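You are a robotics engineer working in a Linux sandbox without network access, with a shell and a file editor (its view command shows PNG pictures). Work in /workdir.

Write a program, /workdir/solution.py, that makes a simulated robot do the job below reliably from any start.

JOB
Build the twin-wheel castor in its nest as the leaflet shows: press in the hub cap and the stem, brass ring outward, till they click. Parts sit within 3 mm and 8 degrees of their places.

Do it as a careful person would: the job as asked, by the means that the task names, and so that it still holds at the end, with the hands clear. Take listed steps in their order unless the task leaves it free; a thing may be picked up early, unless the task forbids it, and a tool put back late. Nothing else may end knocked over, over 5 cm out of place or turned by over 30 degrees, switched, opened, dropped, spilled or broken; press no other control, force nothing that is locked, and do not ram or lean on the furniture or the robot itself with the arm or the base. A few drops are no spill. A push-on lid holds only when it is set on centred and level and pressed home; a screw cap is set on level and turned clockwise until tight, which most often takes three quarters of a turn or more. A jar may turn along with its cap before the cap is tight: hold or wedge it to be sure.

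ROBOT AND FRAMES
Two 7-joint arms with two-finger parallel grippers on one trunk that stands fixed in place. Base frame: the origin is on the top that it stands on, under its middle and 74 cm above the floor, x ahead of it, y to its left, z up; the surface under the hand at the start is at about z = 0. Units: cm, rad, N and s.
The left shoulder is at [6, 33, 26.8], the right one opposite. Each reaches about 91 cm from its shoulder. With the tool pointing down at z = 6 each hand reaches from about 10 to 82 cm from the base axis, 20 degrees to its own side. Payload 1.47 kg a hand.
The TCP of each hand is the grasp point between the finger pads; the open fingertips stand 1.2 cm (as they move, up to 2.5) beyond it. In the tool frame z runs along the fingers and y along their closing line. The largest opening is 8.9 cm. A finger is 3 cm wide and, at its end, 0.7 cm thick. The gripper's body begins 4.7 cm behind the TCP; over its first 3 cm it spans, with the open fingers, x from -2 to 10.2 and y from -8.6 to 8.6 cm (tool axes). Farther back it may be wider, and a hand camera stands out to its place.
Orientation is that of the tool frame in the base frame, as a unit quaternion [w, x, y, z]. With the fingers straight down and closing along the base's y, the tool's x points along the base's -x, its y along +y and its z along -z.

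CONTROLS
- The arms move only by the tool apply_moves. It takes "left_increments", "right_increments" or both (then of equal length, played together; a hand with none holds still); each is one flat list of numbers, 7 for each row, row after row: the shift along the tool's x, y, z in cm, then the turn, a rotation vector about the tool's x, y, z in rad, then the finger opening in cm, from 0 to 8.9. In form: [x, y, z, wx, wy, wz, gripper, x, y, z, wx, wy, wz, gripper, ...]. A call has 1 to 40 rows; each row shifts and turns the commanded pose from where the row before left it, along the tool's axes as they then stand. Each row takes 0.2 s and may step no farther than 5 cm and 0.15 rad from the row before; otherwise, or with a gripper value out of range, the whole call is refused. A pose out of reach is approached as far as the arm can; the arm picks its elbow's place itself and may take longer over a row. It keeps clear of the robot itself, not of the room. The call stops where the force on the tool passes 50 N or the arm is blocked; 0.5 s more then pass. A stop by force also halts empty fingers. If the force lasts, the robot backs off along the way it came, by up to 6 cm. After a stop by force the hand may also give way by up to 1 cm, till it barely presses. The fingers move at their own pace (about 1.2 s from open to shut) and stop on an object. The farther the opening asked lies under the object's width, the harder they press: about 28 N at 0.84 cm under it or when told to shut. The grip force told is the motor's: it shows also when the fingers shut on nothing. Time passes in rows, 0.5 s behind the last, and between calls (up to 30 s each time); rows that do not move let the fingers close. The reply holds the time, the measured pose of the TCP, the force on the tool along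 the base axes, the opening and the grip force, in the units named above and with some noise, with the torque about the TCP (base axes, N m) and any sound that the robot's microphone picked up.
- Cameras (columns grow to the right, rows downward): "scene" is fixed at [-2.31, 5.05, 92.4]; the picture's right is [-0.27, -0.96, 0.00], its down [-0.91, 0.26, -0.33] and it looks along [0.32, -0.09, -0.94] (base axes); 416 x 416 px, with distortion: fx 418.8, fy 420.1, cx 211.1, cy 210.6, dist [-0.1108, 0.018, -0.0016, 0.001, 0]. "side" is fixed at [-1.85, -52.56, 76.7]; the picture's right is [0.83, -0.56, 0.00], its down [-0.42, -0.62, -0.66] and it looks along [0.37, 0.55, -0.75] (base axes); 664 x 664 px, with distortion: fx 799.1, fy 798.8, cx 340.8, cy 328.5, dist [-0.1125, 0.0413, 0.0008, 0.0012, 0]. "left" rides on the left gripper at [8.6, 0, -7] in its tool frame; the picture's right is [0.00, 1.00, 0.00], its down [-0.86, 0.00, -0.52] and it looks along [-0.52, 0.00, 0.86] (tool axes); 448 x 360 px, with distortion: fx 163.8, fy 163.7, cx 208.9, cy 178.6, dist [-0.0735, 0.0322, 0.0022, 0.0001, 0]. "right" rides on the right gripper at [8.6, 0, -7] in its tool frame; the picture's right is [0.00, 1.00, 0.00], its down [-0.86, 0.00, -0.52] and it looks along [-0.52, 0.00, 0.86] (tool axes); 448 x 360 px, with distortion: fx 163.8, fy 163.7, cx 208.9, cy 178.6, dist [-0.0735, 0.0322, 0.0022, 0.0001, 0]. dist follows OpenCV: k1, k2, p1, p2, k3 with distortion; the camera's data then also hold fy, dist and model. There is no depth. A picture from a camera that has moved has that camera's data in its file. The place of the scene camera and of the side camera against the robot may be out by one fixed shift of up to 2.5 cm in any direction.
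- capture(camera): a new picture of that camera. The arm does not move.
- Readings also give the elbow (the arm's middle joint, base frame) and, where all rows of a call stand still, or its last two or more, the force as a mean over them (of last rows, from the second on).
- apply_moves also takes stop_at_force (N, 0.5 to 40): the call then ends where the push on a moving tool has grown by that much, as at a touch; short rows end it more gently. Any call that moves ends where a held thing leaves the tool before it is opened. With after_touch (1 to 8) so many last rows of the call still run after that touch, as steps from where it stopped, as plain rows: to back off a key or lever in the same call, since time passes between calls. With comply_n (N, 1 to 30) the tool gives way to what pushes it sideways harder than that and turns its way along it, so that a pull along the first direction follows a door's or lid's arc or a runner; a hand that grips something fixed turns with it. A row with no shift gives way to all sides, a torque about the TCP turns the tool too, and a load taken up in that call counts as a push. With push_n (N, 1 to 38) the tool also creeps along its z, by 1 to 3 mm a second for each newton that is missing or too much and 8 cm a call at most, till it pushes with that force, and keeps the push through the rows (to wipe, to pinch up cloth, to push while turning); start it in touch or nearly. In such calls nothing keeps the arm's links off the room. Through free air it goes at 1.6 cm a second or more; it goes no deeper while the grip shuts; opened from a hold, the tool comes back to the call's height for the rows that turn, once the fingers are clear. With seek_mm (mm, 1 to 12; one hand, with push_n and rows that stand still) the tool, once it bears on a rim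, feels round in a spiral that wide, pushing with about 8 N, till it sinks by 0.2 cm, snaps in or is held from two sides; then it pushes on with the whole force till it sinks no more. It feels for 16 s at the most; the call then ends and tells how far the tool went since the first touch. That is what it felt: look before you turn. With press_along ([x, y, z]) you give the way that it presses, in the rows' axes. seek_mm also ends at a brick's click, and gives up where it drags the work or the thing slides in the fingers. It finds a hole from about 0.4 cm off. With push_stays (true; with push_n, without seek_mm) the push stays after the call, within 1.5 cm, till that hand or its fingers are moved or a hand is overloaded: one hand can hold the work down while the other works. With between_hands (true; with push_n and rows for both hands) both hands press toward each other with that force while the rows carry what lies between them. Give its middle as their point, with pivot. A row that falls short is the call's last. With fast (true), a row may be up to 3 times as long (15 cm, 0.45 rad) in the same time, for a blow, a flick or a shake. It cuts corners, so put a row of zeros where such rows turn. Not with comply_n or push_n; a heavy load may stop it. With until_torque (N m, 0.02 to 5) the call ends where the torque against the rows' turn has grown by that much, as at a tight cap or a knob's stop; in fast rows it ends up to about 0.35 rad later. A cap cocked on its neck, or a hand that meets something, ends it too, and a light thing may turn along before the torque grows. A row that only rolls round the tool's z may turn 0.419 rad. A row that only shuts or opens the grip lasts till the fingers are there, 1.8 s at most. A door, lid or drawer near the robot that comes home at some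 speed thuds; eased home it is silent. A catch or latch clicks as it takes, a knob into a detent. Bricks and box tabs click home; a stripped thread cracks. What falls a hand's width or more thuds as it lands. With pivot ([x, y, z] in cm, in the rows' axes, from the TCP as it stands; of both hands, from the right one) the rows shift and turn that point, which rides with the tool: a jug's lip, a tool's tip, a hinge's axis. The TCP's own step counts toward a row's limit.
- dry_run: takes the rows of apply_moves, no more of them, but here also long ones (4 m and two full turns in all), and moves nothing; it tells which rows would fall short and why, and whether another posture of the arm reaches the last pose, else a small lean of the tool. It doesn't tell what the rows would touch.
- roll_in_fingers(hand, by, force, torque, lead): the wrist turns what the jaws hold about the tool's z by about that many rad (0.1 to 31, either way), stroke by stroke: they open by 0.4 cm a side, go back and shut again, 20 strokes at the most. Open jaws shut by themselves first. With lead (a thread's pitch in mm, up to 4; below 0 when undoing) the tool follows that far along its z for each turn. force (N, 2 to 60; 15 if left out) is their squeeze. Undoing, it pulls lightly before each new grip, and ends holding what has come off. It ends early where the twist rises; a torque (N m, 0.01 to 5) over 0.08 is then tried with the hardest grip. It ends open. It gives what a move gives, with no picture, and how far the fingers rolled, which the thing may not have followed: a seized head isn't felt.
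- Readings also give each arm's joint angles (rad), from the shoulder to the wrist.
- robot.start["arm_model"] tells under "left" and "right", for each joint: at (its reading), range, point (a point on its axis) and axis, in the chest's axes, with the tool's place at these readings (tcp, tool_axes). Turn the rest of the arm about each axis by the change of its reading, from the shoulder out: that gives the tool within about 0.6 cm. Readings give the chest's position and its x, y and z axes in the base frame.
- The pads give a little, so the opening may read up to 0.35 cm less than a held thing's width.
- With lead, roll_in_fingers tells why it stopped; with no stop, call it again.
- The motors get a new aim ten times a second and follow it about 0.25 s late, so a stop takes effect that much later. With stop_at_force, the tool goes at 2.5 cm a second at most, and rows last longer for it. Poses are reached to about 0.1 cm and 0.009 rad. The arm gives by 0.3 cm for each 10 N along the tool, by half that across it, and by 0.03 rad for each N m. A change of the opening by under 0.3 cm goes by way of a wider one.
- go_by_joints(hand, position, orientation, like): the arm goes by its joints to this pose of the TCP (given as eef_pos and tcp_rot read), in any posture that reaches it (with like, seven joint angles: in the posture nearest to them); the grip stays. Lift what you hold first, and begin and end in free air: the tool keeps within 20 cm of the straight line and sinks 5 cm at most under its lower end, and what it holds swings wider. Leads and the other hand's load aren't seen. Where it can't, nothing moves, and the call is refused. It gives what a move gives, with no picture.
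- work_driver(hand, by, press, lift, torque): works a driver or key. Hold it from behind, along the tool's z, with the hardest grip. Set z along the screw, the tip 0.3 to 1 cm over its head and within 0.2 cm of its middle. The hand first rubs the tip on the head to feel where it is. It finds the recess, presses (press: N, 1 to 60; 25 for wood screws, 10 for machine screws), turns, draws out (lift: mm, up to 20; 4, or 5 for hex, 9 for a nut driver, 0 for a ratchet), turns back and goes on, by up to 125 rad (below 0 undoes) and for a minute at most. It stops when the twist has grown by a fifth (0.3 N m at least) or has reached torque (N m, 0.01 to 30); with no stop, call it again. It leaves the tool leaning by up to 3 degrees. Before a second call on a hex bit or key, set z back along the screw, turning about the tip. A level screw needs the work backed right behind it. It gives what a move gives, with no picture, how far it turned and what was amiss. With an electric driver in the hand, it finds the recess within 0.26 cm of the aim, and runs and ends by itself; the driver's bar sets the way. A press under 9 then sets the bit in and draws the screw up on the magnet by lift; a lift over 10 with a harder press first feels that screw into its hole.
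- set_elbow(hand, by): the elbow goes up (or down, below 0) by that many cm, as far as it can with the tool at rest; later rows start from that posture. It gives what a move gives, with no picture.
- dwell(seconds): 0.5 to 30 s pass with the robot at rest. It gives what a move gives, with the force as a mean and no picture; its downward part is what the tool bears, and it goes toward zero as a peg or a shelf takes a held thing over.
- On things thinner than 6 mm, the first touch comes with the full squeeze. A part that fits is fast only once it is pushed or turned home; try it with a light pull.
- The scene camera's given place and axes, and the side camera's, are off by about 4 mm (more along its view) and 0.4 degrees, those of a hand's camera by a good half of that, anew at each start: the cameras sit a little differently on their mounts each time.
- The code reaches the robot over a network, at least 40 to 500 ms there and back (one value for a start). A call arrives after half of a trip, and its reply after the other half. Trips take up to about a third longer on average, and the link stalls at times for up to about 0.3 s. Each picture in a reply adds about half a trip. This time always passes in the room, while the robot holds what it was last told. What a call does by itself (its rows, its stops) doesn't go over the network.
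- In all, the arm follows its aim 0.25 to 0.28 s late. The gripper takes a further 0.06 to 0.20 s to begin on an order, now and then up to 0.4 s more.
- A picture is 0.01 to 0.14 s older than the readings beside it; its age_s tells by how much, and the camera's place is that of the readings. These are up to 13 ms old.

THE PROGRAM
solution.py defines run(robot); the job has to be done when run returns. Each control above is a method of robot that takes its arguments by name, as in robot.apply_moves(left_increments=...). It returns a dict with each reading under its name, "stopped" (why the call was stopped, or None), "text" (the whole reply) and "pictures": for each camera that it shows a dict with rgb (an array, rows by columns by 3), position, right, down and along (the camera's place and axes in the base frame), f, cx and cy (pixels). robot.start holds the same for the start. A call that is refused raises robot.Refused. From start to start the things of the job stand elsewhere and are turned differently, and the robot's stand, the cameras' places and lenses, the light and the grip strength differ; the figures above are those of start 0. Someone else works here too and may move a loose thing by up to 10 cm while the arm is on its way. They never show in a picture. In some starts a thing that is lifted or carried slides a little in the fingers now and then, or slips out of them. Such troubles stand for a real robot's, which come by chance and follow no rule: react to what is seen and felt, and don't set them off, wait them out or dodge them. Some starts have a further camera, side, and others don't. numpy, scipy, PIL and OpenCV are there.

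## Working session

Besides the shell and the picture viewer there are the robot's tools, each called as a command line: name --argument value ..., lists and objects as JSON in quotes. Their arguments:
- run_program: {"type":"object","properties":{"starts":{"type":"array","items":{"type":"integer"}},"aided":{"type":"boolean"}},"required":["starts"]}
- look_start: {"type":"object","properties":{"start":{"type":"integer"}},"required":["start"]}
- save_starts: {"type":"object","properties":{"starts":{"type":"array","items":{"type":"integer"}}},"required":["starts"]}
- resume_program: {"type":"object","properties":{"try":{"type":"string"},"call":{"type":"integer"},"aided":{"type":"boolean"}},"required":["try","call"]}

Start 0 reads:
time_s: 0.0
left_eef_pos: [38.82, 5.17, 32.75]
left_tcp_rot: [0.0, 0.001, 1.0, 0.0]
left_wrist_force: [0.3, 0.8, 0.0]
left_wrist_torque: [0.05, -0.03, -0.03]
left_width: 8.87
left_finger_force: 0.0
left_joint angles: [0.567, -0.168, 0.124, 1.936, 0.021, 1.374, -2.457]
left_elbow: [5.89, 32.42, 56.29]
right_eef_pos: [40.34, -31.8, 25.84]
right_tcp_rot: [0.0, 0.0, 1.0, 0.0]
right_wrist_force: [0.2, -0.2, -0.9]
right_wrist_torque: [0.01, -0.01, 0.02]
right_width: 8.89
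right_finger_force: 0.0
right_joint angles: [1.182, -0.799, -0.878, 2.344, -0.593, 1.41, -2.552]
right_elbow: [2.55, -51.66, 49.72]
chest position: [-0.0, -0.01, 26.8]
chest axes: [[1.0, -0.0004, 0.0], [0.0004, 1.0, 0.0], [0.0, 0.0, 1.0]]
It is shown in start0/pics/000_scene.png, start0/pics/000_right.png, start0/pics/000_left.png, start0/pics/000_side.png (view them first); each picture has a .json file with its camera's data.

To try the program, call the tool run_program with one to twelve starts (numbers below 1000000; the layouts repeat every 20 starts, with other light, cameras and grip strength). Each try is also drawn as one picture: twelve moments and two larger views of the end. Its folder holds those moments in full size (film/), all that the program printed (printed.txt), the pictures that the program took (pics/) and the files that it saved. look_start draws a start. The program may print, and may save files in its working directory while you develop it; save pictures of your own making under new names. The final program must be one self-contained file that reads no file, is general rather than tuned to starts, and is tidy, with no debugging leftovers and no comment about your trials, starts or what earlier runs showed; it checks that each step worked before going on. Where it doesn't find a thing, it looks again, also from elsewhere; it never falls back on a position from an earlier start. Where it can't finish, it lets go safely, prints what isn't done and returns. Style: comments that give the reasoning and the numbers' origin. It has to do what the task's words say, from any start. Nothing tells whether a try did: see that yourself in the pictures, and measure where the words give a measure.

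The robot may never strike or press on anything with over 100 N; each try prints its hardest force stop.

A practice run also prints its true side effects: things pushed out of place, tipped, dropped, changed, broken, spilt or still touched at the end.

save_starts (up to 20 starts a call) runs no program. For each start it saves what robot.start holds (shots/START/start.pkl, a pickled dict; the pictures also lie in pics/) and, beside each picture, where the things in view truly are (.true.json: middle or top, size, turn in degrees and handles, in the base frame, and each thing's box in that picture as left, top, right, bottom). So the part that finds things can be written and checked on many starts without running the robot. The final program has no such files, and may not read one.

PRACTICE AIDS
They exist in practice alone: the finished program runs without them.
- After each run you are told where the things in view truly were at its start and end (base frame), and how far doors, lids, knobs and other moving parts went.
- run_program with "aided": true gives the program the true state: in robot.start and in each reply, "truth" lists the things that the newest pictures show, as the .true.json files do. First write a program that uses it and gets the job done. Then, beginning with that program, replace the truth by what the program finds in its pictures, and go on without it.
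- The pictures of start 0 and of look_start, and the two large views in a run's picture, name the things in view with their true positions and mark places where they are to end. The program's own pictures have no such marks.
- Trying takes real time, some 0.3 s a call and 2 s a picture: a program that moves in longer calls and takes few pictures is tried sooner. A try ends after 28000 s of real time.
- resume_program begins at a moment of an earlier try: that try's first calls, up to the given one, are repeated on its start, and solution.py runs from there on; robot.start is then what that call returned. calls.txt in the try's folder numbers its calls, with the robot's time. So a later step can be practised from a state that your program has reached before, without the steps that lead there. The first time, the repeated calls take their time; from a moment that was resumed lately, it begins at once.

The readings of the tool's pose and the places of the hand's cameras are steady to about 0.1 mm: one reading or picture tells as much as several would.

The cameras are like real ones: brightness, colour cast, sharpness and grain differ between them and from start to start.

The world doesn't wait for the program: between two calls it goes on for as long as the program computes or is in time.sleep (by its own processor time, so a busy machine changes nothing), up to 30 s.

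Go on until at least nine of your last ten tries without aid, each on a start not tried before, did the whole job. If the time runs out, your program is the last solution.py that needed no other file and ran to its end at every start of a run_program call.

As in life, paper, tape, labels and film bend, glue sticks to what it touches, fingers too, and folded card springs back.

```bash
cd /workdir; ls -laR . | head -50; for f in start0/pics/*.json; do echo $f; cat $f; echo; done; nproc; python3 -V
```

```text
.:
total 16
drwxr-xr-x  4 agent agent 4096 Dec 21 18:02 .
drwxr-xr-x 22 root  root  4096 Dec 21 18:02 ..
drwxr-xr-x  2 agent agent 4096 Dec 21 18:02 pics
drwxr-xr-x  3 agent agent 4096 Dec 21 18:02 start0

./pics:
total 8
drwxr-xr-x 2 agent agent 4096 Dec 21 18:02 .
drwxr-xr-x 4 agent agent 4096 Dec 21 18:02 ..

./start0:
total 12
drwxr-xr-x 3 agent agent 4096 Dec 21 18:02 .
drwxr-xr-x 4 agent agent 4096 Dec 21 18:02 ..
drwxr-xr-x 2 agent agent 4096 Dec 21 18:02 pics

./start0/pics:
total 1124
drwxr-xr-x 2 agent agent   4096 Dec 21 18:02 .
drwxr-xr-x 3 agent agent   4096 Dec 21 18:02 ..
-rw-r--r-- 1 agent agent    269 Jan  1  1970 000_left.json
-rw-r--r-- 1 agent agent 181655 Jan  1  1970 000_left.png
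-rw-r--r-- 1 agent agent    267 Jan  1  1970 000_right.json
-rw-r--r-- 1 agent agent 195991 Jan  1  1970 000_right.png
-rw-r--r-- 1 agent agent    271 Jan  1  1970 000_scene.json
-rw-r--r-- 1 agent agent 211070 Jan  1  1970 000_scene.png
-rw-r--r-- 1 agent agent    271 Jan  1  1970 000_side.json
-rw-r--r-- 1 agent agent 531744 Jan  1  1970 000_side.png
start0/pics/000_left.json
{"position": [30.34, 5.21, 39.81], "right": [-0.0003, 1.0, 0.0003], "down": [0.8553, 0.0001, 0.5181], "along": [0.5181, 0.0004, -0.8553], "f": 163.8, "cx": 208.9, "cy": 178.6, "fy": 163.7, "dist": [-0.0735, 0.0322, 0.0022, 0.0001, 0], "model": "radial", "age_s": 0.034}
start0/pics/000_right.json
{"position": [31.71, -31.9, 33.03], "right": [-0.0002, 1.0, 0.0003], "down": [0.8551, 0.0, 0.5183], "along": [0.5183, 0.0004, -0.8551], "f": 163.8, "cx": 208.9, "cy": 178.6, "fy": 163.7, "dist": [-0.0735, 0.0322, 0.0022, 0.0001, 0], "model": "radial", "age_s": 0.033}
start0/pics/000_scene.json
{"position": [-2.31, 5.05, 92.4], "right": [-0.2729, -0.9621, 0.0], "down": [-0.9071, 0.2573, -0.3331], "along": [0.3205, -0.0909, -0.9429], "f": 418.8, "cx": 211.1, "cy": 210.6, "fy": 420.1, "dist": [-0.1108, 0.018, -0.0016, 0.001, 0], "model": "radial", "age_s": 0.105}
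start0/pics/000_side.json
{"position": [-1.85, -52.56, 76.7], "right": [0.8305, -0.5571, 0.0], "down": [-0.4185, -0.624, -0.6599], "along": [0.3676, 0.5481, -0.7513], "f": 799.1, "cx": 340.8, "cy": 328.5, "fy": 798.8, "dist": [-0.1125, 0.0413, 0.0008, 0.0012, 0], "model": "radial", "age_s": 0.07}
2
Python 3.13.15
```

View /workdir/start0/pics/000_scene.png

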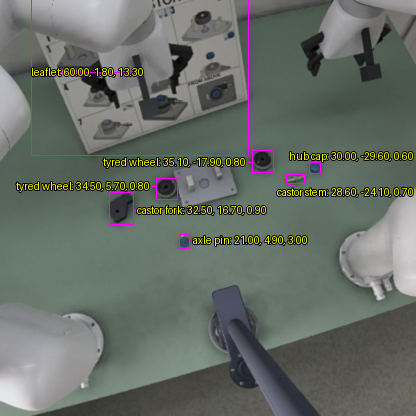

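View /workdir/start0/pics/000_right.png

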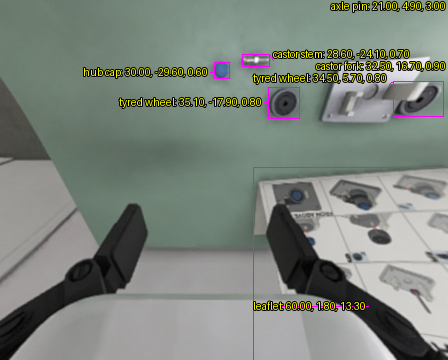

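View /workdir/start0/pics/000_left.png

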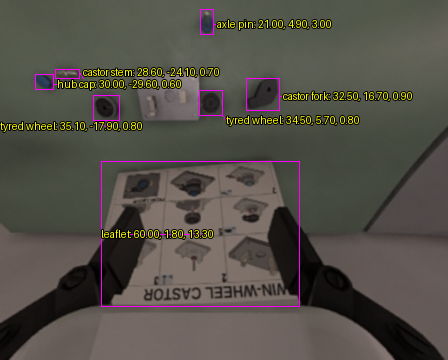

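View /workdir/start0/pics/000_side.png

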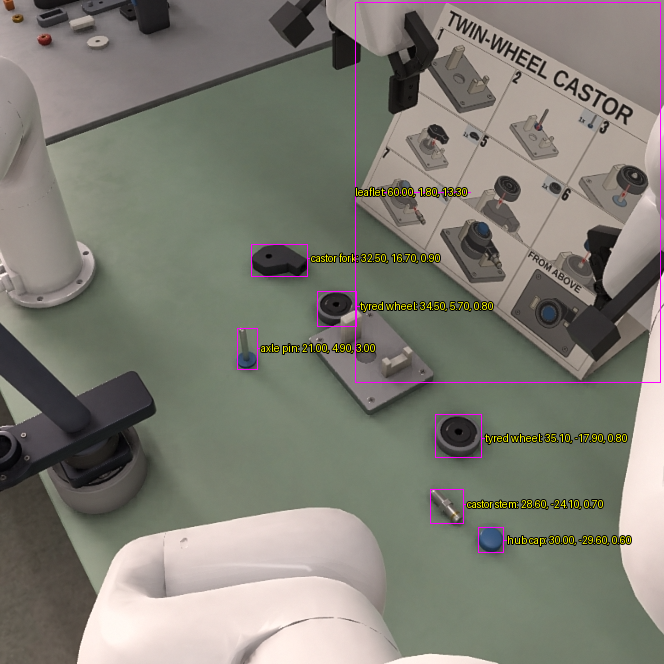

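save_starts --starts '[0,1,2,3,4,5,6,7,8,9,10,11,12,13,14,15,16,17,18,19]'

```text
shots/0: start.pkl, pics/000_scene.true.json, pics/000_right.true.json, pics/000_left.true.json, pics/000_side.true.json
shots/1: start.pkl, pics/000_scene.true.json, pics/000_right.true.json, pics/000_left.true.json, pics/000_side.true.json
shots/2: start.pkl, pics/000_scene.true.json, pics/000_right.true.json, pics/000_left.true.json, pics/000_side.true.json
shots/3: start.pkl, pics/000_scene.true.json, pics/000_right.true.json, pics/000_left.true.json, pics/000_side.true.json
shots/4: start.pkl, pics/000_scene.true.json, pics/000_right.true.json, pics/000_left.true.json, pics/000_side.true.json
shots/5: start.pkl, pics/000_scene.true.json, pics/000_right.true.json, pics/000_left.true.json, pics/000_side.true.json
shots/6: start.pkl, pics/000_scene.true.json, pics/000_right.true.json, pics/000_left.true.json, pics/000_side.true.json
shots/7: start.pkl, pics/000_scene.true.json, pics/000_right.true.json, pics/000_left.true.json, pics/000_side.true.json
shots/8: start.pkl, pics/000_scene.true.json, pics/000_right.true.json, pics/000_left.true.json, pics/000_side.true.json
shots/9: start.pkl, pics/000_scene.true.json, pics/000_right.true.json, pics/000_left.true.json, pics/000_side.true.json
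shots/10: start.pkl, pics/000_scene.true.json, pics/000_right.true.json, pics/000_left.true.json, pics/000_side.true.json
shots/11: start.pkl, pics/000_scene.true.json, pics/000_right.true.json, pics/000_left.true.json, pics/000_side.true.json
shots/12: start.pkl, pics/000_scene.true.json, pics/000_right.true.json, pics/000_left.true.json, pics/000_side.true.json
shots/13: start.pkl, pics/000_scene.true.json, pics/000_right.true.json, pics/000_left.true.json, pics/000_side.true.json
shots/14: start.pkl, pics/000_scene.true.json, pics/000_right.true.json, pics/000_left.true.json, pics/000_side.true.json
shots/15: start.pkl, pics/000_scene.true.json, pics/000_right.true.json, pics/000_left.true.json, pics/000_side.true.json
shots/16: start.pkl, pics/000_scene.true.json, pics/000_right.true.json, pics/000_left.true.json, pics/000_side.true.json
shots/17: start.pkl, pics/000_scene.true.json, pics/000_right.true.json, pics/000_left.true.json, pics/000_side.true.json
shots/18: start.pkl, pics/000_scene.true.json, pics/000_right.true.json, pics/000_left.true.json, pics/000_side.true.json
shots/19: start.pkl, pics/000_scene.true.json, pics/000_right.true.json, pics/000_left.true.json, pics/000_side.true.json
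```

```bash
cd /workdir; ls -R shots | head -40; ls pics | head; cat shots/0/pics/*side*true.json; python3 -c "
import pickle
d=pickle.load(open('shots/0/start.pkl','rb'))
for k,v in d.items():
    if k=='pictures':
        for c,p in v.items(): print(c,{a:(b if a!='rgb' else b.shape) for a,b in p.items()})
    else: print(k,v)
"; pip list 2>/dev/null
```

```text
shots:
0
1
10
11
12
13
14
15
16
17
18
19
2
3
4
5
6
7
8
9

shots/0:
pics
start.pkl

shots/0/pics:
000_left.json
000_left.png
000_left.true.json
000_right.json
000_right.png
000_right.true.json
000_scene.json
000_scene.png
000_scene.true.json
000_side.json
000_side.png
000_side.true.json

{"time_s": 0.0, "things": [{"name": "axle pin", "centre": [21.0, 4.9, 3.0], "size": [2.4, 2.4, 5.9], "yaw": -33.0, "tilt": 0, "foot_top_z": [0.0, 5.9], "box": [237, 328, 257, 369]}, {"name": "tyred wheel", "centre": [34.5, 5.7, 0.8], "size": [5.0, 5.0, 1.5], "yaw": 59.0, "tilt": 0, "foot_top_z": [0.0, 1.5], "box": [317, 291, 356, 326]}, {"name": "tyred wheel", "centre": [35.1, -17.9, 0.8], "size": [5.0, 5.0, 1.5], "yaw": 167.0, "tilt": 0, "foot_top_z": [0.0, 1.5], "box": [435, 414, 481, 457]}, {"name": "castor fork", "centre": [32.5, 16.7, 0.9], "size": [1.8, 4.8, 6.3], "yaw": 112.0, "tilt": 90, "foot_top_z": [0.0, 1.8], "box": [251, 244, 307, 276]}, {"name": "hub cap", "centre": [30.0, -29.6, 0.6], "size": [2.4, 2.4, 1.1], "yaw": 143.0, "tilt": 0, "foot_top_z": [0.0, 1.1], "box": [478, 527, 503, 552]}, {"name": "castor stem", "centre": [28.6, -24.1, 0.7], "size": [1.6, 1.4, 4.2], "yaw": 3.0, "tilt": 90, "foot_top_z": [0.0, 1.4], "box": [430, 489, 463, 523]}, {"name": "leaflet", "centre": [60.0, 1.8, 13.3], "size": [42.0, 19.3, 26.5], "yaw": -85.0, "tilt": 0, "foot_top_z": [0.0, 26.5], "box": [355, 2, 660, 382]}]}stopped None
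text time_s: 0.0
left_eef_pos: [38.82, 5.17, 32.75]
left_tcp_rot: [0.0, 0.001, 1.0, 0.0]
left_wrist_force: [0.3, 0.8, 0.0]
left_wrist_torque: [0.05, -0.03, -0.03]
left_width: 8.87
left_finger_force: 0.0
left_joint angles: [0.567, -0.168, 0.124, 1.936, 0.021, 1.374, -2.457]
left_elbow: [5.89, 32.42, 56.29]
right_eef_pos: [40.34, -31.8, 25.84]
right_tcp_rot: [0.0, 0.0, 1.0, 0.0]
right_wrist_force: [0.2, -0.2, -0.9]
right_wrist_torque: [0.01, -0.01, 0.02]
right_width: 8.89
right_finger_force: 0.0
right_joint angles: [1.182, -0.799, -0.878, 2.344, -0.593, 1.41, -2.552]
right_elbow: [2.55, -51.66, 49.72]
chest position: [-0.0, -0.01, 26.8]
chest axes: [[1.0, -0.0004, 0.0], [0.0004, 1.0, 0.0], [0.0, 0.0, 1.0]]
time_s 0.0
left_eef_pos [38.82, 5.17, 32.75]
left_tcp_rot [0.0, 0.001, 1.0, 0.0]
left_wrist_force [0.3, 0.8, 0.0]
left_wrist_torque [0.05, -0.03, -0.03]
left_width 8.87
left_finger_force 0.0
left_joint angles [0.567, -0.168, 0.124, 1.936, 0.021, 1.374, -2.457]
left_elbow [5.89, 32.42, 56.29]
right_eef_pos [40.34, -31.8, 25.84]
right_tcp_rot [0.0, 0.0, 1.0, 0.0]
right_wrist_force [0.2, -0.2, -0.9]
right_wrist_torque [0.01, -0.01, 0.02]
right_width 8.89
right_finger_force 0.0
right_joint angles [1.182, -0.799, -0.878, 2.344, -0.593, 1.41, -2.552]
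right_elbow [2.55, -51.66, 49.72]
chest position [-0.0, -0.01, 26.8]
chest axes [[1.0, -0.0004, 0.0], [0.0004, 1.0, 0.0], [0.0, 0.0, 1.0]]
scene {'position': array([-2.31,  5.05, 92.4 ]), 'right': array([-0.2729, -0.9621,  0.    ]), 'down': array([-0.9071,  0.2573, -0.3331]), 'along': array([ 0.3205, -0.0909, -0.9429]), 'f': 418.8, 'cx': 211.1, 'cy': 210.6, 'fy': 420.1, 'dist': array([-0.1108,  0.018 , -0.0016,  0.001 ,  0.    ]), 'model': 'radial', 'age_s': 0.105, 'rgb': (416, 416, 3)}
right {'position': array([ 31.71, -31.9 ,  33.03]), 'right': array([-2.e-04,  1.e+00,  3.e-04]), 'down': array([0.8551, 0.    , 0.5183]), 'along': array([ 5.183e-01,  4.000e-04, -8.551e-01]), 'f': 163.8, 'cx': 208.9, 'cy': 178.6, 'fy': 163.7, 'dist': array([-0.0735,  0.0322,  0.0022,  0.0001,  0.    ]), 'model': 'radial', 'age_s': 0.033, 'rgb': (360, 448, 3)}
left {'position': array([30.34,  5.21, 39.81]), 'right': array([-3.e-04,  1.e+00,  3.e-04]), 'down': array([8.553e-01, 1.000e-04, 5.181e-01]), 'along': array([ 5.181e-01,  4.000e-04, -8.553e-01]), 'f': 163.8, 'cx': 208.9, 'cy': 178.6, 'fy': 163.7, 'dist': array([-0.0735,  0.0322,  0.0022,  0.0001,  0.    ]), 'model': 'radial', 'age_s': 0.034, 'rgb': (360, 448, 3)}
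side {'position': array([ -1.85, -52.56,  76.7 ]), 'right': array([ 0.8305, -0.5571,  0.    ]), 'down': array([-0.4185, -0.624 , -0.6599]), 'along': array([ 0.3676,  0.5481, -0.7513]), 'f': 799.1, 'cx': 340.8, 'cy': 328.5, 'fy': 798.8, 'dist': array([-0.1125,  0.0413,  0.0008,  0.0012,  0.    ]), 'model': 'radial', 'age_s': 0.07, 'rgb': (664, 664, 3)}
arm_model {'left': {'at': [0.56671, -0.16825, 0.12409, 1.93505, 0.02112, 1.37357, -2.45725], 'range': [[-3.05433, 3.05433], [-2.02458, 2.05949], [-3.05433, 3.05433], [-0.05236, 3.15905], [-3.05433, 3.05433], [-1.65806, 3.10669], [-3.05433, 3.05433]], 'point': [[6.0, 33.0, 0.0], [6.0, 33.0, 0.0], [1.86, 35.63, 28.89], [5.84, 32.33, 29.76], [32.93, 9.99, 30.65], [32.93, 9.99, 30.65], [38.81, 5.19, 20.95]], 'axis': [[0.0, 0.0, -1.0], [0.5368, 0.8437, 0.0], [0.1413, -0.0899, -0.9859], [0.6357, 0.7717, 0.0207], [-0.7595, 0.6204, 0.1958], [0.6326, 0.7745, 0.0], [0.0, 0.0, 1.0]], 'slides': [False, False, False, False, False, False, False], 'tcp': [38.81, 5.19, 5.97], 'tool_axes': [[-1.0, 0.0005, 0.0], [0.0005, 1.0, 0.0], [0.0, 0.0, -1.0]]}, 'right': {'at': [1.18176, -0.79866, -0.87773, 2.34363, -0.59271, 1.4104, -2.55115], 'range': [[-3.05433, 3.05433], [-2.02458, 2.05949], [-3.05433, 3.05433], [-0.05236, 3.15905], [-3.05433, 3.05433], [-1.65806, 3.10669], [-3.05433, 3.05433]], 'point': [[6.0, -33.0, 0.0], [6.0, -33.0, 0.0], [-1.96, -52.42, 20.45], [2.66, -51.79, 22.85], [34.02, -36.01, 23.73], [34.02, -36.01, 23.73], [40.34, -31.78, 14.03]], 'axis': [[0.0, 0.0, 1.0], [-0.9253, 0.3793, 0.0], [-0.2717, -0.6629, 0.6977], [-0.3875, 0.739, 0.5512], [0.8204, 0.5492, -0.1595], [-0.5563, 0.831, -0.0004], [0.0003, -0.0002, -1.0]], 'slides': [False, False, False, False, False, False, False], 'tcp': [40.34, -31.78, -0.95], 'tool_axes': [[-1.0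, 0.0004, -0.0003], [0.0004, 1.0, -0.0002], [0.0003, -0.0002, -1.0]]}}
```

```bash
cd /workdir; mkdir -p v; cat > ov.py <<'E'
import pickle,json,numpy as np,cv2
from PIL import Image
ims=[]
for s in range(20):
    d=pickle.load(open(f'shots/{s}/start.pkl','rb'))
    print(s,list(d['pictures']),d['left_eef_pos'],d['right_eef_pos'],d['chest position'],[ (c,p['rgb'].shape,p['f']) for c,p in d['pictures'].items()], d['pictures']['scene']['position'])
    th={}
    for c in d['pictures']:
        for t in json.load(open(f'shots/{s}/pics/000_{c}.true.json'))['things']:
            th[(t['name'],tuple(t['centre']))]=t
    for k,t in sorted(th.items()): print('   ',t['name'],t['centre'],t['size'],t['yaw'],t['tilt'],t['foot_top_z'])
    ims.append(cv2.resize(d['pictures']['scene']['rgb'],(416,416)))
Image.fromarray(np.vstack([np.hstack(ims[i*4:i*4+4]) for i in range(3)])).save('v/a.png')
Image.fromarray(np.vstack([np.hstack(ims[i*4:i*4+4]) for i in range(3,5)])).save('v/b.png')
E
python3 ov.py
```

```text
0 ['scene', 'right', 'left', 'side'] [38.82, 5.17, 32.75] [40.34, -31.8, 25.84] [-0.0, -0.01, 26.8] [('scene', (416, 416, 3), 418.8), ('right', (360, 448, 3), 163.8), ('left', (360, 448, 3), 163.8), ('side', (664, 664, 3), 799.1)] [-2.31  5.05 92.4 ]
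    axle pin [21.0, 4.9, 3.0] [2.4, 2.4, 5.9] -33.0 0 [0.0, 5.9]
    castor fork [32.5, 16.7, 0.9] [1.8, 4.8, 6.3] 112.0 90 [0.0, 1.8]
    castor stem [28.6, -24.1, 0.7] [1.6, 1.4, 4.2] 3.0 90 [0.0, 1.4]
    hub cap [30.0, -29.6, 0.6] [2.4, 2.4, 1.1] 143.0 0 [0.0, 1.1]
    leaflet [60.0, 1.8, 13.3] [42.0, 19.3, 26.5] -85.0 0 [0.0, 26.5]
    tyred wheel [34.5, 5.7, 0.8] [5.0, 5.0, 1.5] 59.0 0 [0.0, 1.5]
    tyred wheel [35.1, -17.9, 0.8] [5.0, 5.0, 1.5] 167.0 0 [0.0, 1.5]
1 ['scene', 'right', 'left', 'side'] [36.43, 28.53, 36.08] [38.82, -5.28, 28.27] [0.01, -0.0, 26.79] [('scene', (416, 416, 3), 498.0), ('right', (360, 448, 3), 163.8), ('left', (360, 448, 3), 163.8), ('side', (664, 664, 3), 802.8)] [-11.15  16.73 126.77]
    axle pin [18.2, 15.8, 3.0] [2.4, 2.4, 5.9] 61.0 0 [0.0, 5.9]
    castor fork [33.0, 38.6, 0.9] [1.8, 4.8, 6.3] 87.0 90 [0.0, 1.8]
    castor stem [33.9, -6.4, 0.7] [1.6, 1.4, 4.2] -12.0 90 [0.0, 1.4]
    hub cap [31.5, 20.7, 0.6] [2.4, 2.4, 1.1] -150.0 0 [0.0, 1.1]
    leaflet [58.7, 13.0, 13.3] [42.0, 19.3, 26.5] -92.0 0 [0.0, 26.5]
    tyred wheel [24.2, -8.8, 0.8] [5.0, 5.0, 1.5] -25.0 0 [0.0, 1.5]
    tyred wheel [42.4, 27.2, 0.8] [5.0, 5.0, 1.5] 153.0 0 [0.0, 1.5]
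2 ['scene', 'right', 'left', 'side'] [46.25, 1.18, 33.45] [33.86, -31.54, 36.62] [0.01, -0.02, 26.8] [('scene', (416, 416, 3), 356.2), ('right', (360, 448, 3), 163.8), ('left', (360, 448, 3), 163.8), ('side', (664, 664, 3), 698.1)] [-2.09 -8.59 97.87]
    axle pin [16.7, 4.3, 3.0] [2.4, 2.4, 5.9] 138.0 0 [0.0, 5.9]
    castor fork [17.0, 17.7, 0.9] [1.8, 4.8, 6.3] 117.0 90 [0.0, 1.8]
    castor stem [10.0, -18.5, 0.7] [1.6, 1.4, 4.2] -33.0 90 [0.0, 1.4]
    hub cap [21.6, -13.7, 0.6] [2.4, 2.4, 1.1] 59.0 0 [0.0, 1.1]
    leaflet [49.8, -8.5, 13.3] [42.0, 19.3, 26.5] -87.0 0 [0.0, 26.5]
    tyred wheel [10.5, -9.8, 0.8] [5.0, 5.0, 1.5] -178.0 0 [0.0, 1.5]
    tyred wheel [33.8, 18.2, 0.8] [5.0, 5.0, 1.5] 133.0 0 [0.0, 1.5]
3 ['scene', 'right', 'left', 'side'] [39.74, 23.74, 29.51] [36.87, -13.2, 31.28] [-0.0, 0.02, 26.82] [('scene', (416, 416, 3), 456.1), ('right', (360, 448, 3), 163.8), ('left', (360, 448, 3), 163.8), ('side', (664, 664, 3), 802.8)] [ 4.85 -3.55 96.37]
    axle pin [20.7, 18.6, 3.0] [2.4, 2.4, 5.9] 61.0 0 [0.0, 5.9]
    castor fork [38.7, 22.2, 0.9] [1.8, 4.8, 6.3] 74.0 90 [0.0, 1.8]
    castor stem [37.4, -6.3, 0.7] [1.6, 1.4, 4.2] -43.0 90 [0.0, 1.4]
    hub cap [38.9, -16.0, 0.6] [2.4, 2.4, 1.1] 51.0 0 [0.0, 1.1]
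    leaflet [56.3, 11.9, 13.3] [42.0, 19.3, 26.5] -91.0 0 [0.0, 26.5]
    tyred wheel [21.5, 6.8, 0.8] [5.0, 5.0, 1.5] -139.0 0 [0.0, 1.5]
    tyred wheel [41.0, 4.7, 0.8] [5.0, 5.0, 1.5] 147.0 0 [0.0, 1.5]
4 ['scene', 'right', 'left', 'side'] [44.83, 11.52, 27.41] [39.69, -23.78, 28.01] [0.0, -0.02, 26.79] [('scene', (416, 416, 3), 417.8), ('right', (360, 448, 3), 163.8), ('left', (360, 448, 3), 163.8), ('side', (664, 664, 3), 687.9)] [ 7.37 -9.36 97.65]
    axle pin [21.1, -4.3, 3.0] [2.4, 2.4, 5.9] 140.0 0 [0.0, 5.9]
    castor fork [31.9, 27.9, 0.9] [1.8, 4.8, 6.3] 109.0 90 [0.0, 1.8]
    castor stem [26.9, -17.0, 0.7] [1.6, 1.4, 4.2] 22.0 90 [0.0, 1.4]
    hub cap [22.1, -24.2, 0.6] [2.4, 2.4, 1.1] -29.0 0 [0.0, 1.1]
    leaflet [55.0, -1.4, 13.3] [42.0, 19.3, 26.5] -85.0 0 [0.0, 26.5]
    tyred wheel [19.8, 11.4, 0.8] [5.0, 5.0, 1.5] -20.0 0 [0.0, 1.5]
    tyred wheel [38.6, 11.8, 0.8] [5.0, 5.0, 1.5] 124.0 0 [0.0, 1.5]
5 ['scene', 'right', 'left', 'side'] [38.45, 7.35, 33.06] [36.91, -27.95, 31.55] [-0.01, -0.0, 26.79] [('scene', (416, 416, 3), 498.0), ('right', (360, 448, 3), 163.8), ('left', (360, 448, 3), 163.8), ('side', (664, 664, 3), 716.1)] [ -9.14 -16.1  127.83]
    axle pin [41.7, 11.9, 3.0] [2.4, 2.4, 5.9] -123.0 0 [0.0, 5.9]
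    castor fork [34.5, 21.0, 0.9] [1.8, 4.8, 6.3] 95.0 90 [0.0, 1.8]
    castor stem [23.3, -18.0, 0.7] [1.6, 1.4, 4.2] -20.0 90 [0.0, 1.4]
    hub cap [42.4, -12.9, 0.6] [2.4, 2.4, 1.1] 178.0 0 [0.0, 1.1]
    leaflet [55.6, 8.0, 13.3] [42.0, 19.3, 26.5] -90.0 0 [0.0, 26.5]
    tyred wheel [20.4, 18.6, 0.8] [5.0, 5.0, 1.5] -86.0 0 [0.0, 1.5]
    tyred wheel [32.6, -33.6, 0.8] [5.0, 5.0, 1.5] -11.0 0 [0.0, 1.5]
6 ['scene', 'right', 'left', 'side'] [39.67, 23.82, 31.57] [38.42, -7.62, 36.26] [-0.0, 0.0, 26.81] [('scene', (416, 416, 3), 455.2), ('right', (360, 448, 3), 163.8), ('left', (360, 448, 3), 163.8), ('side', (664, 664, 3), 802.8)] [-3.39 21.11 95.  ]
    axle pin [19.3, 11.6, 3.0] [2.4, 2.4, 5.9] -122.0 0 [0.0, 5.9]
    castor fork [24.6, 30.6, 0.9] [1.8, 4.8, 6.3] 110.0 90 [0.0, 1.8]
    castor stem [35.5, -4.5, 0.7] [1.6, 1.4, 4.2] 24.0 90 [0.0, 1.4]
    hub cap [36.5, 3.8, 0.6] [2.4, 2.4, 1.1] -60.0 0 [0.0, 1.1]
    leaflet [58.0, 7.6, 13.3] [42.0, 19.3, 26.5] -78.0 0 [0.0, 26.5]
    tyred wheel [23.3, -4.6, 0.8] [5.0, 5.0, 1.5] -89.0 0 [0.0, 1.5]
    tyred wheel [25.8, 15.5, 0.8] [5.0, 5.0, 1.5] -2.0 0 [0.0, 1.5]
7 ['scene', 'right', 'left', 'side'] [37.9, 26.56, 34.67] [43.98, -14.4, 26.62] [0.02, 0.0, 26.79] [('scene', (416, 416, 3), 382.2), ('right', (360, 448, 3), 163.8), ('left', (360, 448, 3), 163.8), ('side', (664, 664, 3), 684.8)] [-9.12 14.   99.  ]
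    axle pin [18.6, 10.9, 3.0] [2.4, 2.4, 5.9] 27.0 0 [0.0, 5.9]
    castor fork [19.2, 31.0, 0.9] [1.8, 4.8, 6.3] 111.0 90 [0.0, 1.8]
    castor stem [27.6, -2.2, 0.7] [1.6, 1.4, 4.2] 1.0 90 [0.0, 1.4]
    hub cap [11.6, 11.9, 0.6] [2.4, 2.4, 1.1] -65.0 0 [0.0, 1.1]
    leaflet [50.0, -3.0, 13.3] [42.0, 19.3, 26.5] -72.0 0 [0.0, 26.5]
    tyred wheel [22.2, -14.4, 0.8] [5.0, 5.0, 1.5] 36.0 0 [0.0, 1.5]
    tyred wheel [23.6, 17.8, 0.8] [5.0, 5.0, 1.5] 47.0 0 [0.0, 1.5]
8 ['scene', 'right', 'left', 'side'] [35.81, 15.76, 33.3] [42.5, -18.32, 29.49] [0.0, 0.01, 26.82] [('scene', (416, 416, 3), 498.0), ('right', (360, 448, 3), 163.8), ('left', (360, 448, 3), 163.8), ('side', (664, 664, 3), 712.8)] [-6.61 -3.01 94.39]
    axle pin [36.2, 10.8, 3.0] [2.4, 2.4, 5.9] -118.0 0 [0.0, 5.9]
    castor fork [36.6, 21.6, 0.9] [1.8, 4.8, 6.3] 135.0 90 [0.0, 1.8]
    castor stem [33.9, -9.9, 0.7] [1.6, 1.4, 4.2] -2.0 90 [0.0, 1.4]
    hub cap [18.8, 0.0, 0.6] [2.4, 2.4, 1.1] 49.0 0 [0.0, 1.1]
    leaflet [56.8, -4.5, 13.3] [42.0, 19.3, 26.5] -88.0 0 [0.0, 26.5]
    tyred wheel [26.1, -7.6, 0.8] [5.0, 5.0, 1.5] 25.0 0 [0.0, 1.5]
    tyred wheel [26.7, -17.8, 0.8] [5.0, 5.0, 1.5] -83.0 0 [0.0, 1.5]
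9 ['scene', 'right', 'left', 'side'] [38.86, 4.82, 33.1] [39.07, -24.8, 30.92] [0.01, 0.01, 26.79] [('scene', (416, 416, 3), 470.1), ('right', (360, 448, 3), 163.8), ('left', (360, 448, 3), 163.8), ('side', (664, 664, 3), 802.8)] [ 2.23 -0.51 93.82]
    axle pin [23.7, 5.3, 3.0] [2.4, 2.4, 5.9] -81.0 0 [0.0, 5.9]
    castor fork [28.5, 22.3, 0.9] [1.8, 4.8, 6.3] 135.0 90 [0.0, 1.8]
    castor stem [25.8, -15.3, 0.7] [1.6, 1.4, 4.2] -32.0 90 [0.0, 1.4]
    hub cap [35.4, -26.3, 0.6] [2.4, 2.4, 1.1] 81.0 0 [0.0, 1.1]
    leaflet [53.6, -2.4, 13.3] [42.0, 19.3, 26.5] -74.0 0 [0.0, 26.5]
    tyred wheel [19.0, 19.9, 0.8] [5.0, 5.0, 1.5] 21.0 0 [0.0, 1.5]
    tyred wheel [25.2, -3.0, 0.8] [5.0, 5.0, 1.5] -131.0 0 [0.0, 1.5]
10 ['scene', 'right', 'left', 'side'] [52.81, 8.06, 36.63] [38.38, -25.87, 32.34] [-0.01, -0.01, 26.79] [('scene', (416, 416, 3), 365.3), ('right', (360, 448, 3), 163.8), ('left', (360, 448, 3), 163.8), ('side', (664, 664, 3), 802.8)] [10.42 14.84 95.95]
    axle pin [40.7, 9.2, 3.0] [2.4, 2.4, 5.9] 161.0 0 [0.0, 5.9]
    castor fork [29.5, 15.2, 0.9] [1.8, 4.8, 6.3] 156.0 90 [0.0, 1.8]
    castor stem [32.8, -23.8, 0.7] [1.6, 1.4, 4.2] -9.0 90 [0.0, 1.4]
    hub cap [41.7, -14.0, 0.6] [2.4, 2.4, 1.1] 4.0 0 [0.0, 1.1]
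    leaflet [59.7, -5.7, 13.3] [42.0, 19.3, 26.5] -91.0 0 [0.0, 26.5]
    tyred wheel [15.8, -7.3, 0.8] [5.0, 5.0, 1.5] -128.0 0 [0.0, 1.5]
    tyred wheel [42.8, -4.3, 0.8] [5.0, 5.0, 1.5] -80.0 0 [0.0, 1.5]
11 ['scene', 'right', 'left', 'side'] [48.79, 8.65, 36.26] [39.54, -24.02, 33.35] [0.01, -0.01, 26.82] [('scene', (416, 416, 3), 381.3), ('right', (360, 448, 3), 163.8), ('left', (360, 448, 3), 163.8), ('side', (664, 664, 3), 665.9)] [ -8.66 -10.63  93.02]
    axle pin [36.3, 22.2, 3.0] [2.4, 2.4, 5.9] -164.0 0 [0.0, 5.9]
    castor fork [28.6, 12.4, 0.9] [1.8, 4.8, 6.3] 79.0 90 [0.0, 1.8]
    castor stem [31.7, -7.4, 0.7] [1.6, 1.4, 4.2] -38.0 90 [0.0, 1.4]
    hub cap [19.1, -10.3, 0.6] [2.4, 2.4, 1.1] -63.0 0 [0.0, 1.1]
    leaflet [51.5, 8.7, 13.3] [42.0, 19.3, 26.5] -91.0 0 [0.0, 26.5]
    tyred wheel [13.9, 7.7, 0.8] [5.0, 5.0, 1.5] -115.0 0 [0.0, 1.5]
    tyred wheel [21.4, -29.6, 0.8] [5.0, 5.0, 1.5] -90.0 0 [0.0, 1.5]
12 ['scene', 'right', 'left', 'side'] [37.4, 11.61, 34.05] [42.25, -24.79, 34.02] [0.01, -0.0, 26.79] [('scene', (416, 416, 3), 370.0), ('right', (360, 448, 3), 163.8), ('left', (360, 448, 3), 163.8), ('side', (664, 664, 3), 802.8)] [-5.22 14.68 98.85]
    axle pin [28.3, 32.0, 3.0] [2.4, 2.4, 5.9] 145.0 0 [0.0, 5.9]
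    castor fork [35.3, 26.6, 0.9] [1.8, 4.8, 6.3] 105.0 90 [0.0, 1.8]
    castor stem [27.1, -5.1, 0.7] [1.6, 1.4, 4.2] 12.0 90 [0.0, 1.4]
    hub cap [26.3, -13.6, 0.6] [2.4, 2.4, 1.1] -29.0 0 [0.0, 1.1]
    leaflet [49.8, -4.9, 13.3] [42.0, 19.3, 26.5] -98.0 0 [0.0, 26.5]
    tyred wheel [22.5, -27.8, 0.8] [5.0, 5.0, 1.5] 156.0 0 [0.0, 1.5]
    tyred wheel [46.9, 29.0, 0.8] [5.0, 5.0, 1.5] 166.0 0 [0.0, 1.5]
13 ['scene', 'right', 'left', 'side'] [39.83, 23.55, 28.64] [43.99, -14.4, 27.9] [0.01, 0.0, 26.79] [('scene', (416, 416, 3), 357.3), ('right', (360, 448, 3), 163.8), ('left', (360, 448, 3), 163.8), ('side', (664, 664, 3), 802.8)] [-0.33 -2.1  95.99]
    axle pin [26.1, 6.4, 3.0] [2.4, 2.4, 5.9] -156.0 0 [0.0, 5.9]
    castor fork [18.8, 41.3, 0.9] [1.8, 4.8, 6.3] 152.0 90 [0.0, 1.8]
    castor stem [36.0, -3.4, 0.7] [1.6, 1.4, 4.2] -42.0 90 [0.0, 1.4]
    hub cap [37.2, -14.1, 0.6] [2.4, 2.4, 1.1] -68.0 0 [0.0, 1.1]
    leaflet [54.3, 23.4, 13.3] [42.0, 19.3, 26.5] -75.0 0 [0.0, 26.5]
    tyred wheel [12.8, 2.8, 0.8] [5.0, 5.0, 1.5] 22.0 0 [0.0, 1.5]
    tyred wheel [31.6, 26.1, 0.8] [5.0, 5.0, 1.5] 91.0 0 [0.0, 1.5]
14 ['scene', 'right', 'left', 'side'] [42.3, 29.53, 27.42] [46.03, -4.71, 33.91] [0.0, -0.01, 26.81] [('scene', (416, 416, 3), 401.2), ('right', (360, 448, 3), 163.8), ('left', (360, 448, 3), 163.8), ('side', (664, 664, 3), 622.5)] [10.37  5.93 98.19]
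    axle pin [13.7, 16.1, 3.0] [2.4, 2.4, 5.9] 168.0 0 [0.0, 5.9]
    castor fork [35.8, 30.5, 0.9] [1.8, 4.8, 6.3] 133.0 90 [0.0, 1.8]
    castor stem [40.2, 2.9, 0.7] [1.6, 1.4, 4.2] -25.0 90 [0.0, 1.4]
    hub cap [25.8, 7.2, 0.6] [2.4, 2.4, 1.1] 1.0 0 [0.0, 1.1]
    leaflet [54.3, 12.7, 13.3] [42.0, 19.3, 26.5] -87.0 0 [0.0, 26.5]
    tyred wheel [26.6, -2.8, 0.8] [5.0, 5.0, 1.5] -102.0 0 [0.0, 1.5]
    tyred wheel [27.2, 15.7, 0.8] [5.0, 5.0, 1.5] 176.0 0 [0.0, 1.5]
15 ['scene', 'right', 'left', 'side'] [36.9, 13.09, 30.78] [37.09, -12.53, 36.66] [0.01, -0.01, 26.8] [('scene', (416, 416, 3), 458.4), ('right', (360, 448, 3), 163.8), ('left', (360, 448, 3), 163.8), ('side', (664, 664, 3), 802.8)] [-8.77 -1.3  99.07]
    axle pin [10.2, 11.9, 3.0] [2.4, 2.4, 5.9] -68.0 0 [0.0, 5.9]
    castor fork [24.3, 17.5, 0.9] [1.8, 4.8, 6.3] 151.0 90 [0.0, 1.8]
    castor stem [29.3, -7.5, 0.7] [1.6, 1.4, 4.2] -34.0 90 [0.0, 1.4]
    hub cap [22.7, -6.6, 0.6] [2.4, 2.4, 1.1] -80.0 0 [0.0, 1.1]
    leaflet [53.8, -9.2, 13.3] [42.0, 19.3, 26.5] -77.0 0 [0.0, 26.5]
    tyred wheel [15.5, -8.3, 0.8] [5.0, 5.0, 1.5] 99.0 0 [0.0, 1.5]
    tyred wheel [25.3, 5.5, 0.8] [5.0, 5.0, 1.5] -90.0 0 [0.0, 1.5]
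16 ['scene', 'right', 'left', 'side'] [31.89, 3.13, 36.7] [40.03, -23.19, 26.85] [-0.0, -0.0, 26.8] [('scene', (416, 416, 3), 403.1), ('right', (360, 448, 3), 163.8), ('left', (360, 448, 3), 163.8), ('side', (664, 664, 3), 802.8)] [ 15.66 -13.54  95.04]
    axle pin [41.7, 0.0, 3.0] [2.4, 2.4, 5.9] -67.0 0 [0.0, 5.9]
    castor fork [37.1, 24.4, 0.9] [1.8, 4.8, 6.3] 90.0 90 [0.0, 1.8]
    castor stem [35.1, -15.6, 0.7] [1.6, 1.4, 4.2] 17.0 90 [0.0, 1.4]
    hub cap [23.7, -8.2, 0.6] [2.4, 2.4, 1.1] 151.0 0 [0.0, 1.1]
    leaflet [60.6, 2.7, 13.3] [42.0, 19.3, 26.5] -78.0 0 [0.0, 26.5]
    tyred wheel [32.0, 10.6, 0.8] [5.0, 5.0, 1.5] 178.0 0 [0.0, 1.5]
    tyred wheel [38.6, -23.2, 0.8] [5.0, 5.0, 1.5] 61.0 0 [0.0, 1.5]
17 ['scene', 'right', 'left', 'side'] [44.37, 13.14, 27.33] [42.44, -32.33, 26.4] [-0.01, -0.01, 26.8] [('scene', (416, 416, 3), 461.9), ('right', (360, 448, 3), 163.8), ('left', (360, 448, 3), 163.8), ('side', (664, 664, 3), 802.8)] [ 4.63 -9.71 96.74]
    axle pin [24.6, -6.6, 3.0] [2.4, 2.4, 5.9] -124.0 0 [0.0, 5.9]
    castor fork [32.9, 10.0, 0.9] [1.8, 4.8, 6.3] 136.0 90 [0.0, 1.8]
    castor stem [24.5, -16.5, 0.7] [1.6, 1.4, 4.2] 3.0 90 [0.0, 1.4]
    hub cap [15.5, 0.1, 0.6] [2.4, 2.4, 1.1] -43.0 0 [0.0, 1.1]
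    leaflet [58.7, -9.3, 13.3] [42.0, 19.3, 26.5] -95.0 0 [0.0, 26.5]
    tyred wheel [40.2, -20.7, 0.8] [5.0, 5.0, 1.5] 163.0 0 [0.0, 1.5]
    tyred wheel [41.1, -6.5, 0.8] [5.0, 5.0, 1.5] -112.0 0 [0.0, 1.5]
18 ['scene', 'right', 'left', 'side'] [38.75, 5.52, 33.82] [43.1, -26.09, 28.93] [0.0, 0.0, 26.8] [('scene', (416, 416, 3), 498.0), ('right', (360, 448, 3), 163.8), ('left', (360, 448, 3), 163.8), ('side', (664, 664, 3), 682.1)] [-12.17  -2.03 127.71]
    axle pin [21.6, 20.0, 3.0] [2.4, 2.4, 5.9] 124.0 0 [0.0, 5.9]
    castor fork [31.3, 15.1, 0.9] [1.8, 4.8, 6.3] 135.0 90 [0.0, 1.8]
    castor stem [33.8, -21.8, 0.7] [1.6, 1.4, 4.2] -24.0 90 [0.0, 1.4]
    hub cap [16.5, -12.9, 0.6] [2.4, 2.4, 1.1] 91.0 0 [0.0, 1.1]
    leaflet [58.4, -9.1, 13.3] [42.0, 19.3, 26.5] -104.0 0 [0.0, 26.5]
    tyred wheel [27.8, -19.6, 0.8] [5.0, 5.0, 1.5] -172.0 0 [0.0, 1.5]
    tyred wheel [33.7, 3.4, 0.8] [5.0, 5.0, 1.5] 69.0 0 [0.0, 1.5]
19 ['scene', 'right', 'left', 'side'] [35.54, 53.32, 33.49] [38.93, 4.3, 29.11] [-0.01, -0.01, 26.81] [('scene', (416, 416, 3), 428.9), ('right', (360, 448, 3), 163.8), ('left', (360, 448, 3), 163.8), ('side', (664, 664, 3), 802.8)] [ 20.15  -1.52 100.71]
    axle pin [16.9, 29.6, 3.0] [2.4, 2.4, 5.9] 43.0 0 [0.0, 5.9]
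    castor fork [28.6, 21.9, 0.9] [1.8, 4.8, 6.3] 158.0 90 [0.0, 1.8]
    castor stem [27.9, -3.2, 0.7] [1.6, 1.4, 4.2] -14.0 90 [0.0, 1.4]
    hub cap [13.1, 17.9, 0.6] [2.4, 2.4, 1.1] -132.0 0 [0.0, 1.1]
    leaflet [47.2, 2.5, 13.3] [42.0, 19.3, 26.5] -95.0 0 [0.0, 26.5]
    tyred wheel [11.3, 0.2, 0.8] [5.0, 5.0, 1.5] -128.0 0 [0.0, 1.5]
    tyred wheel [20.5, 6.7, 0.8] [5.0, 5.0, 1.5] 31.0 0 [0.0, 1.5]
```

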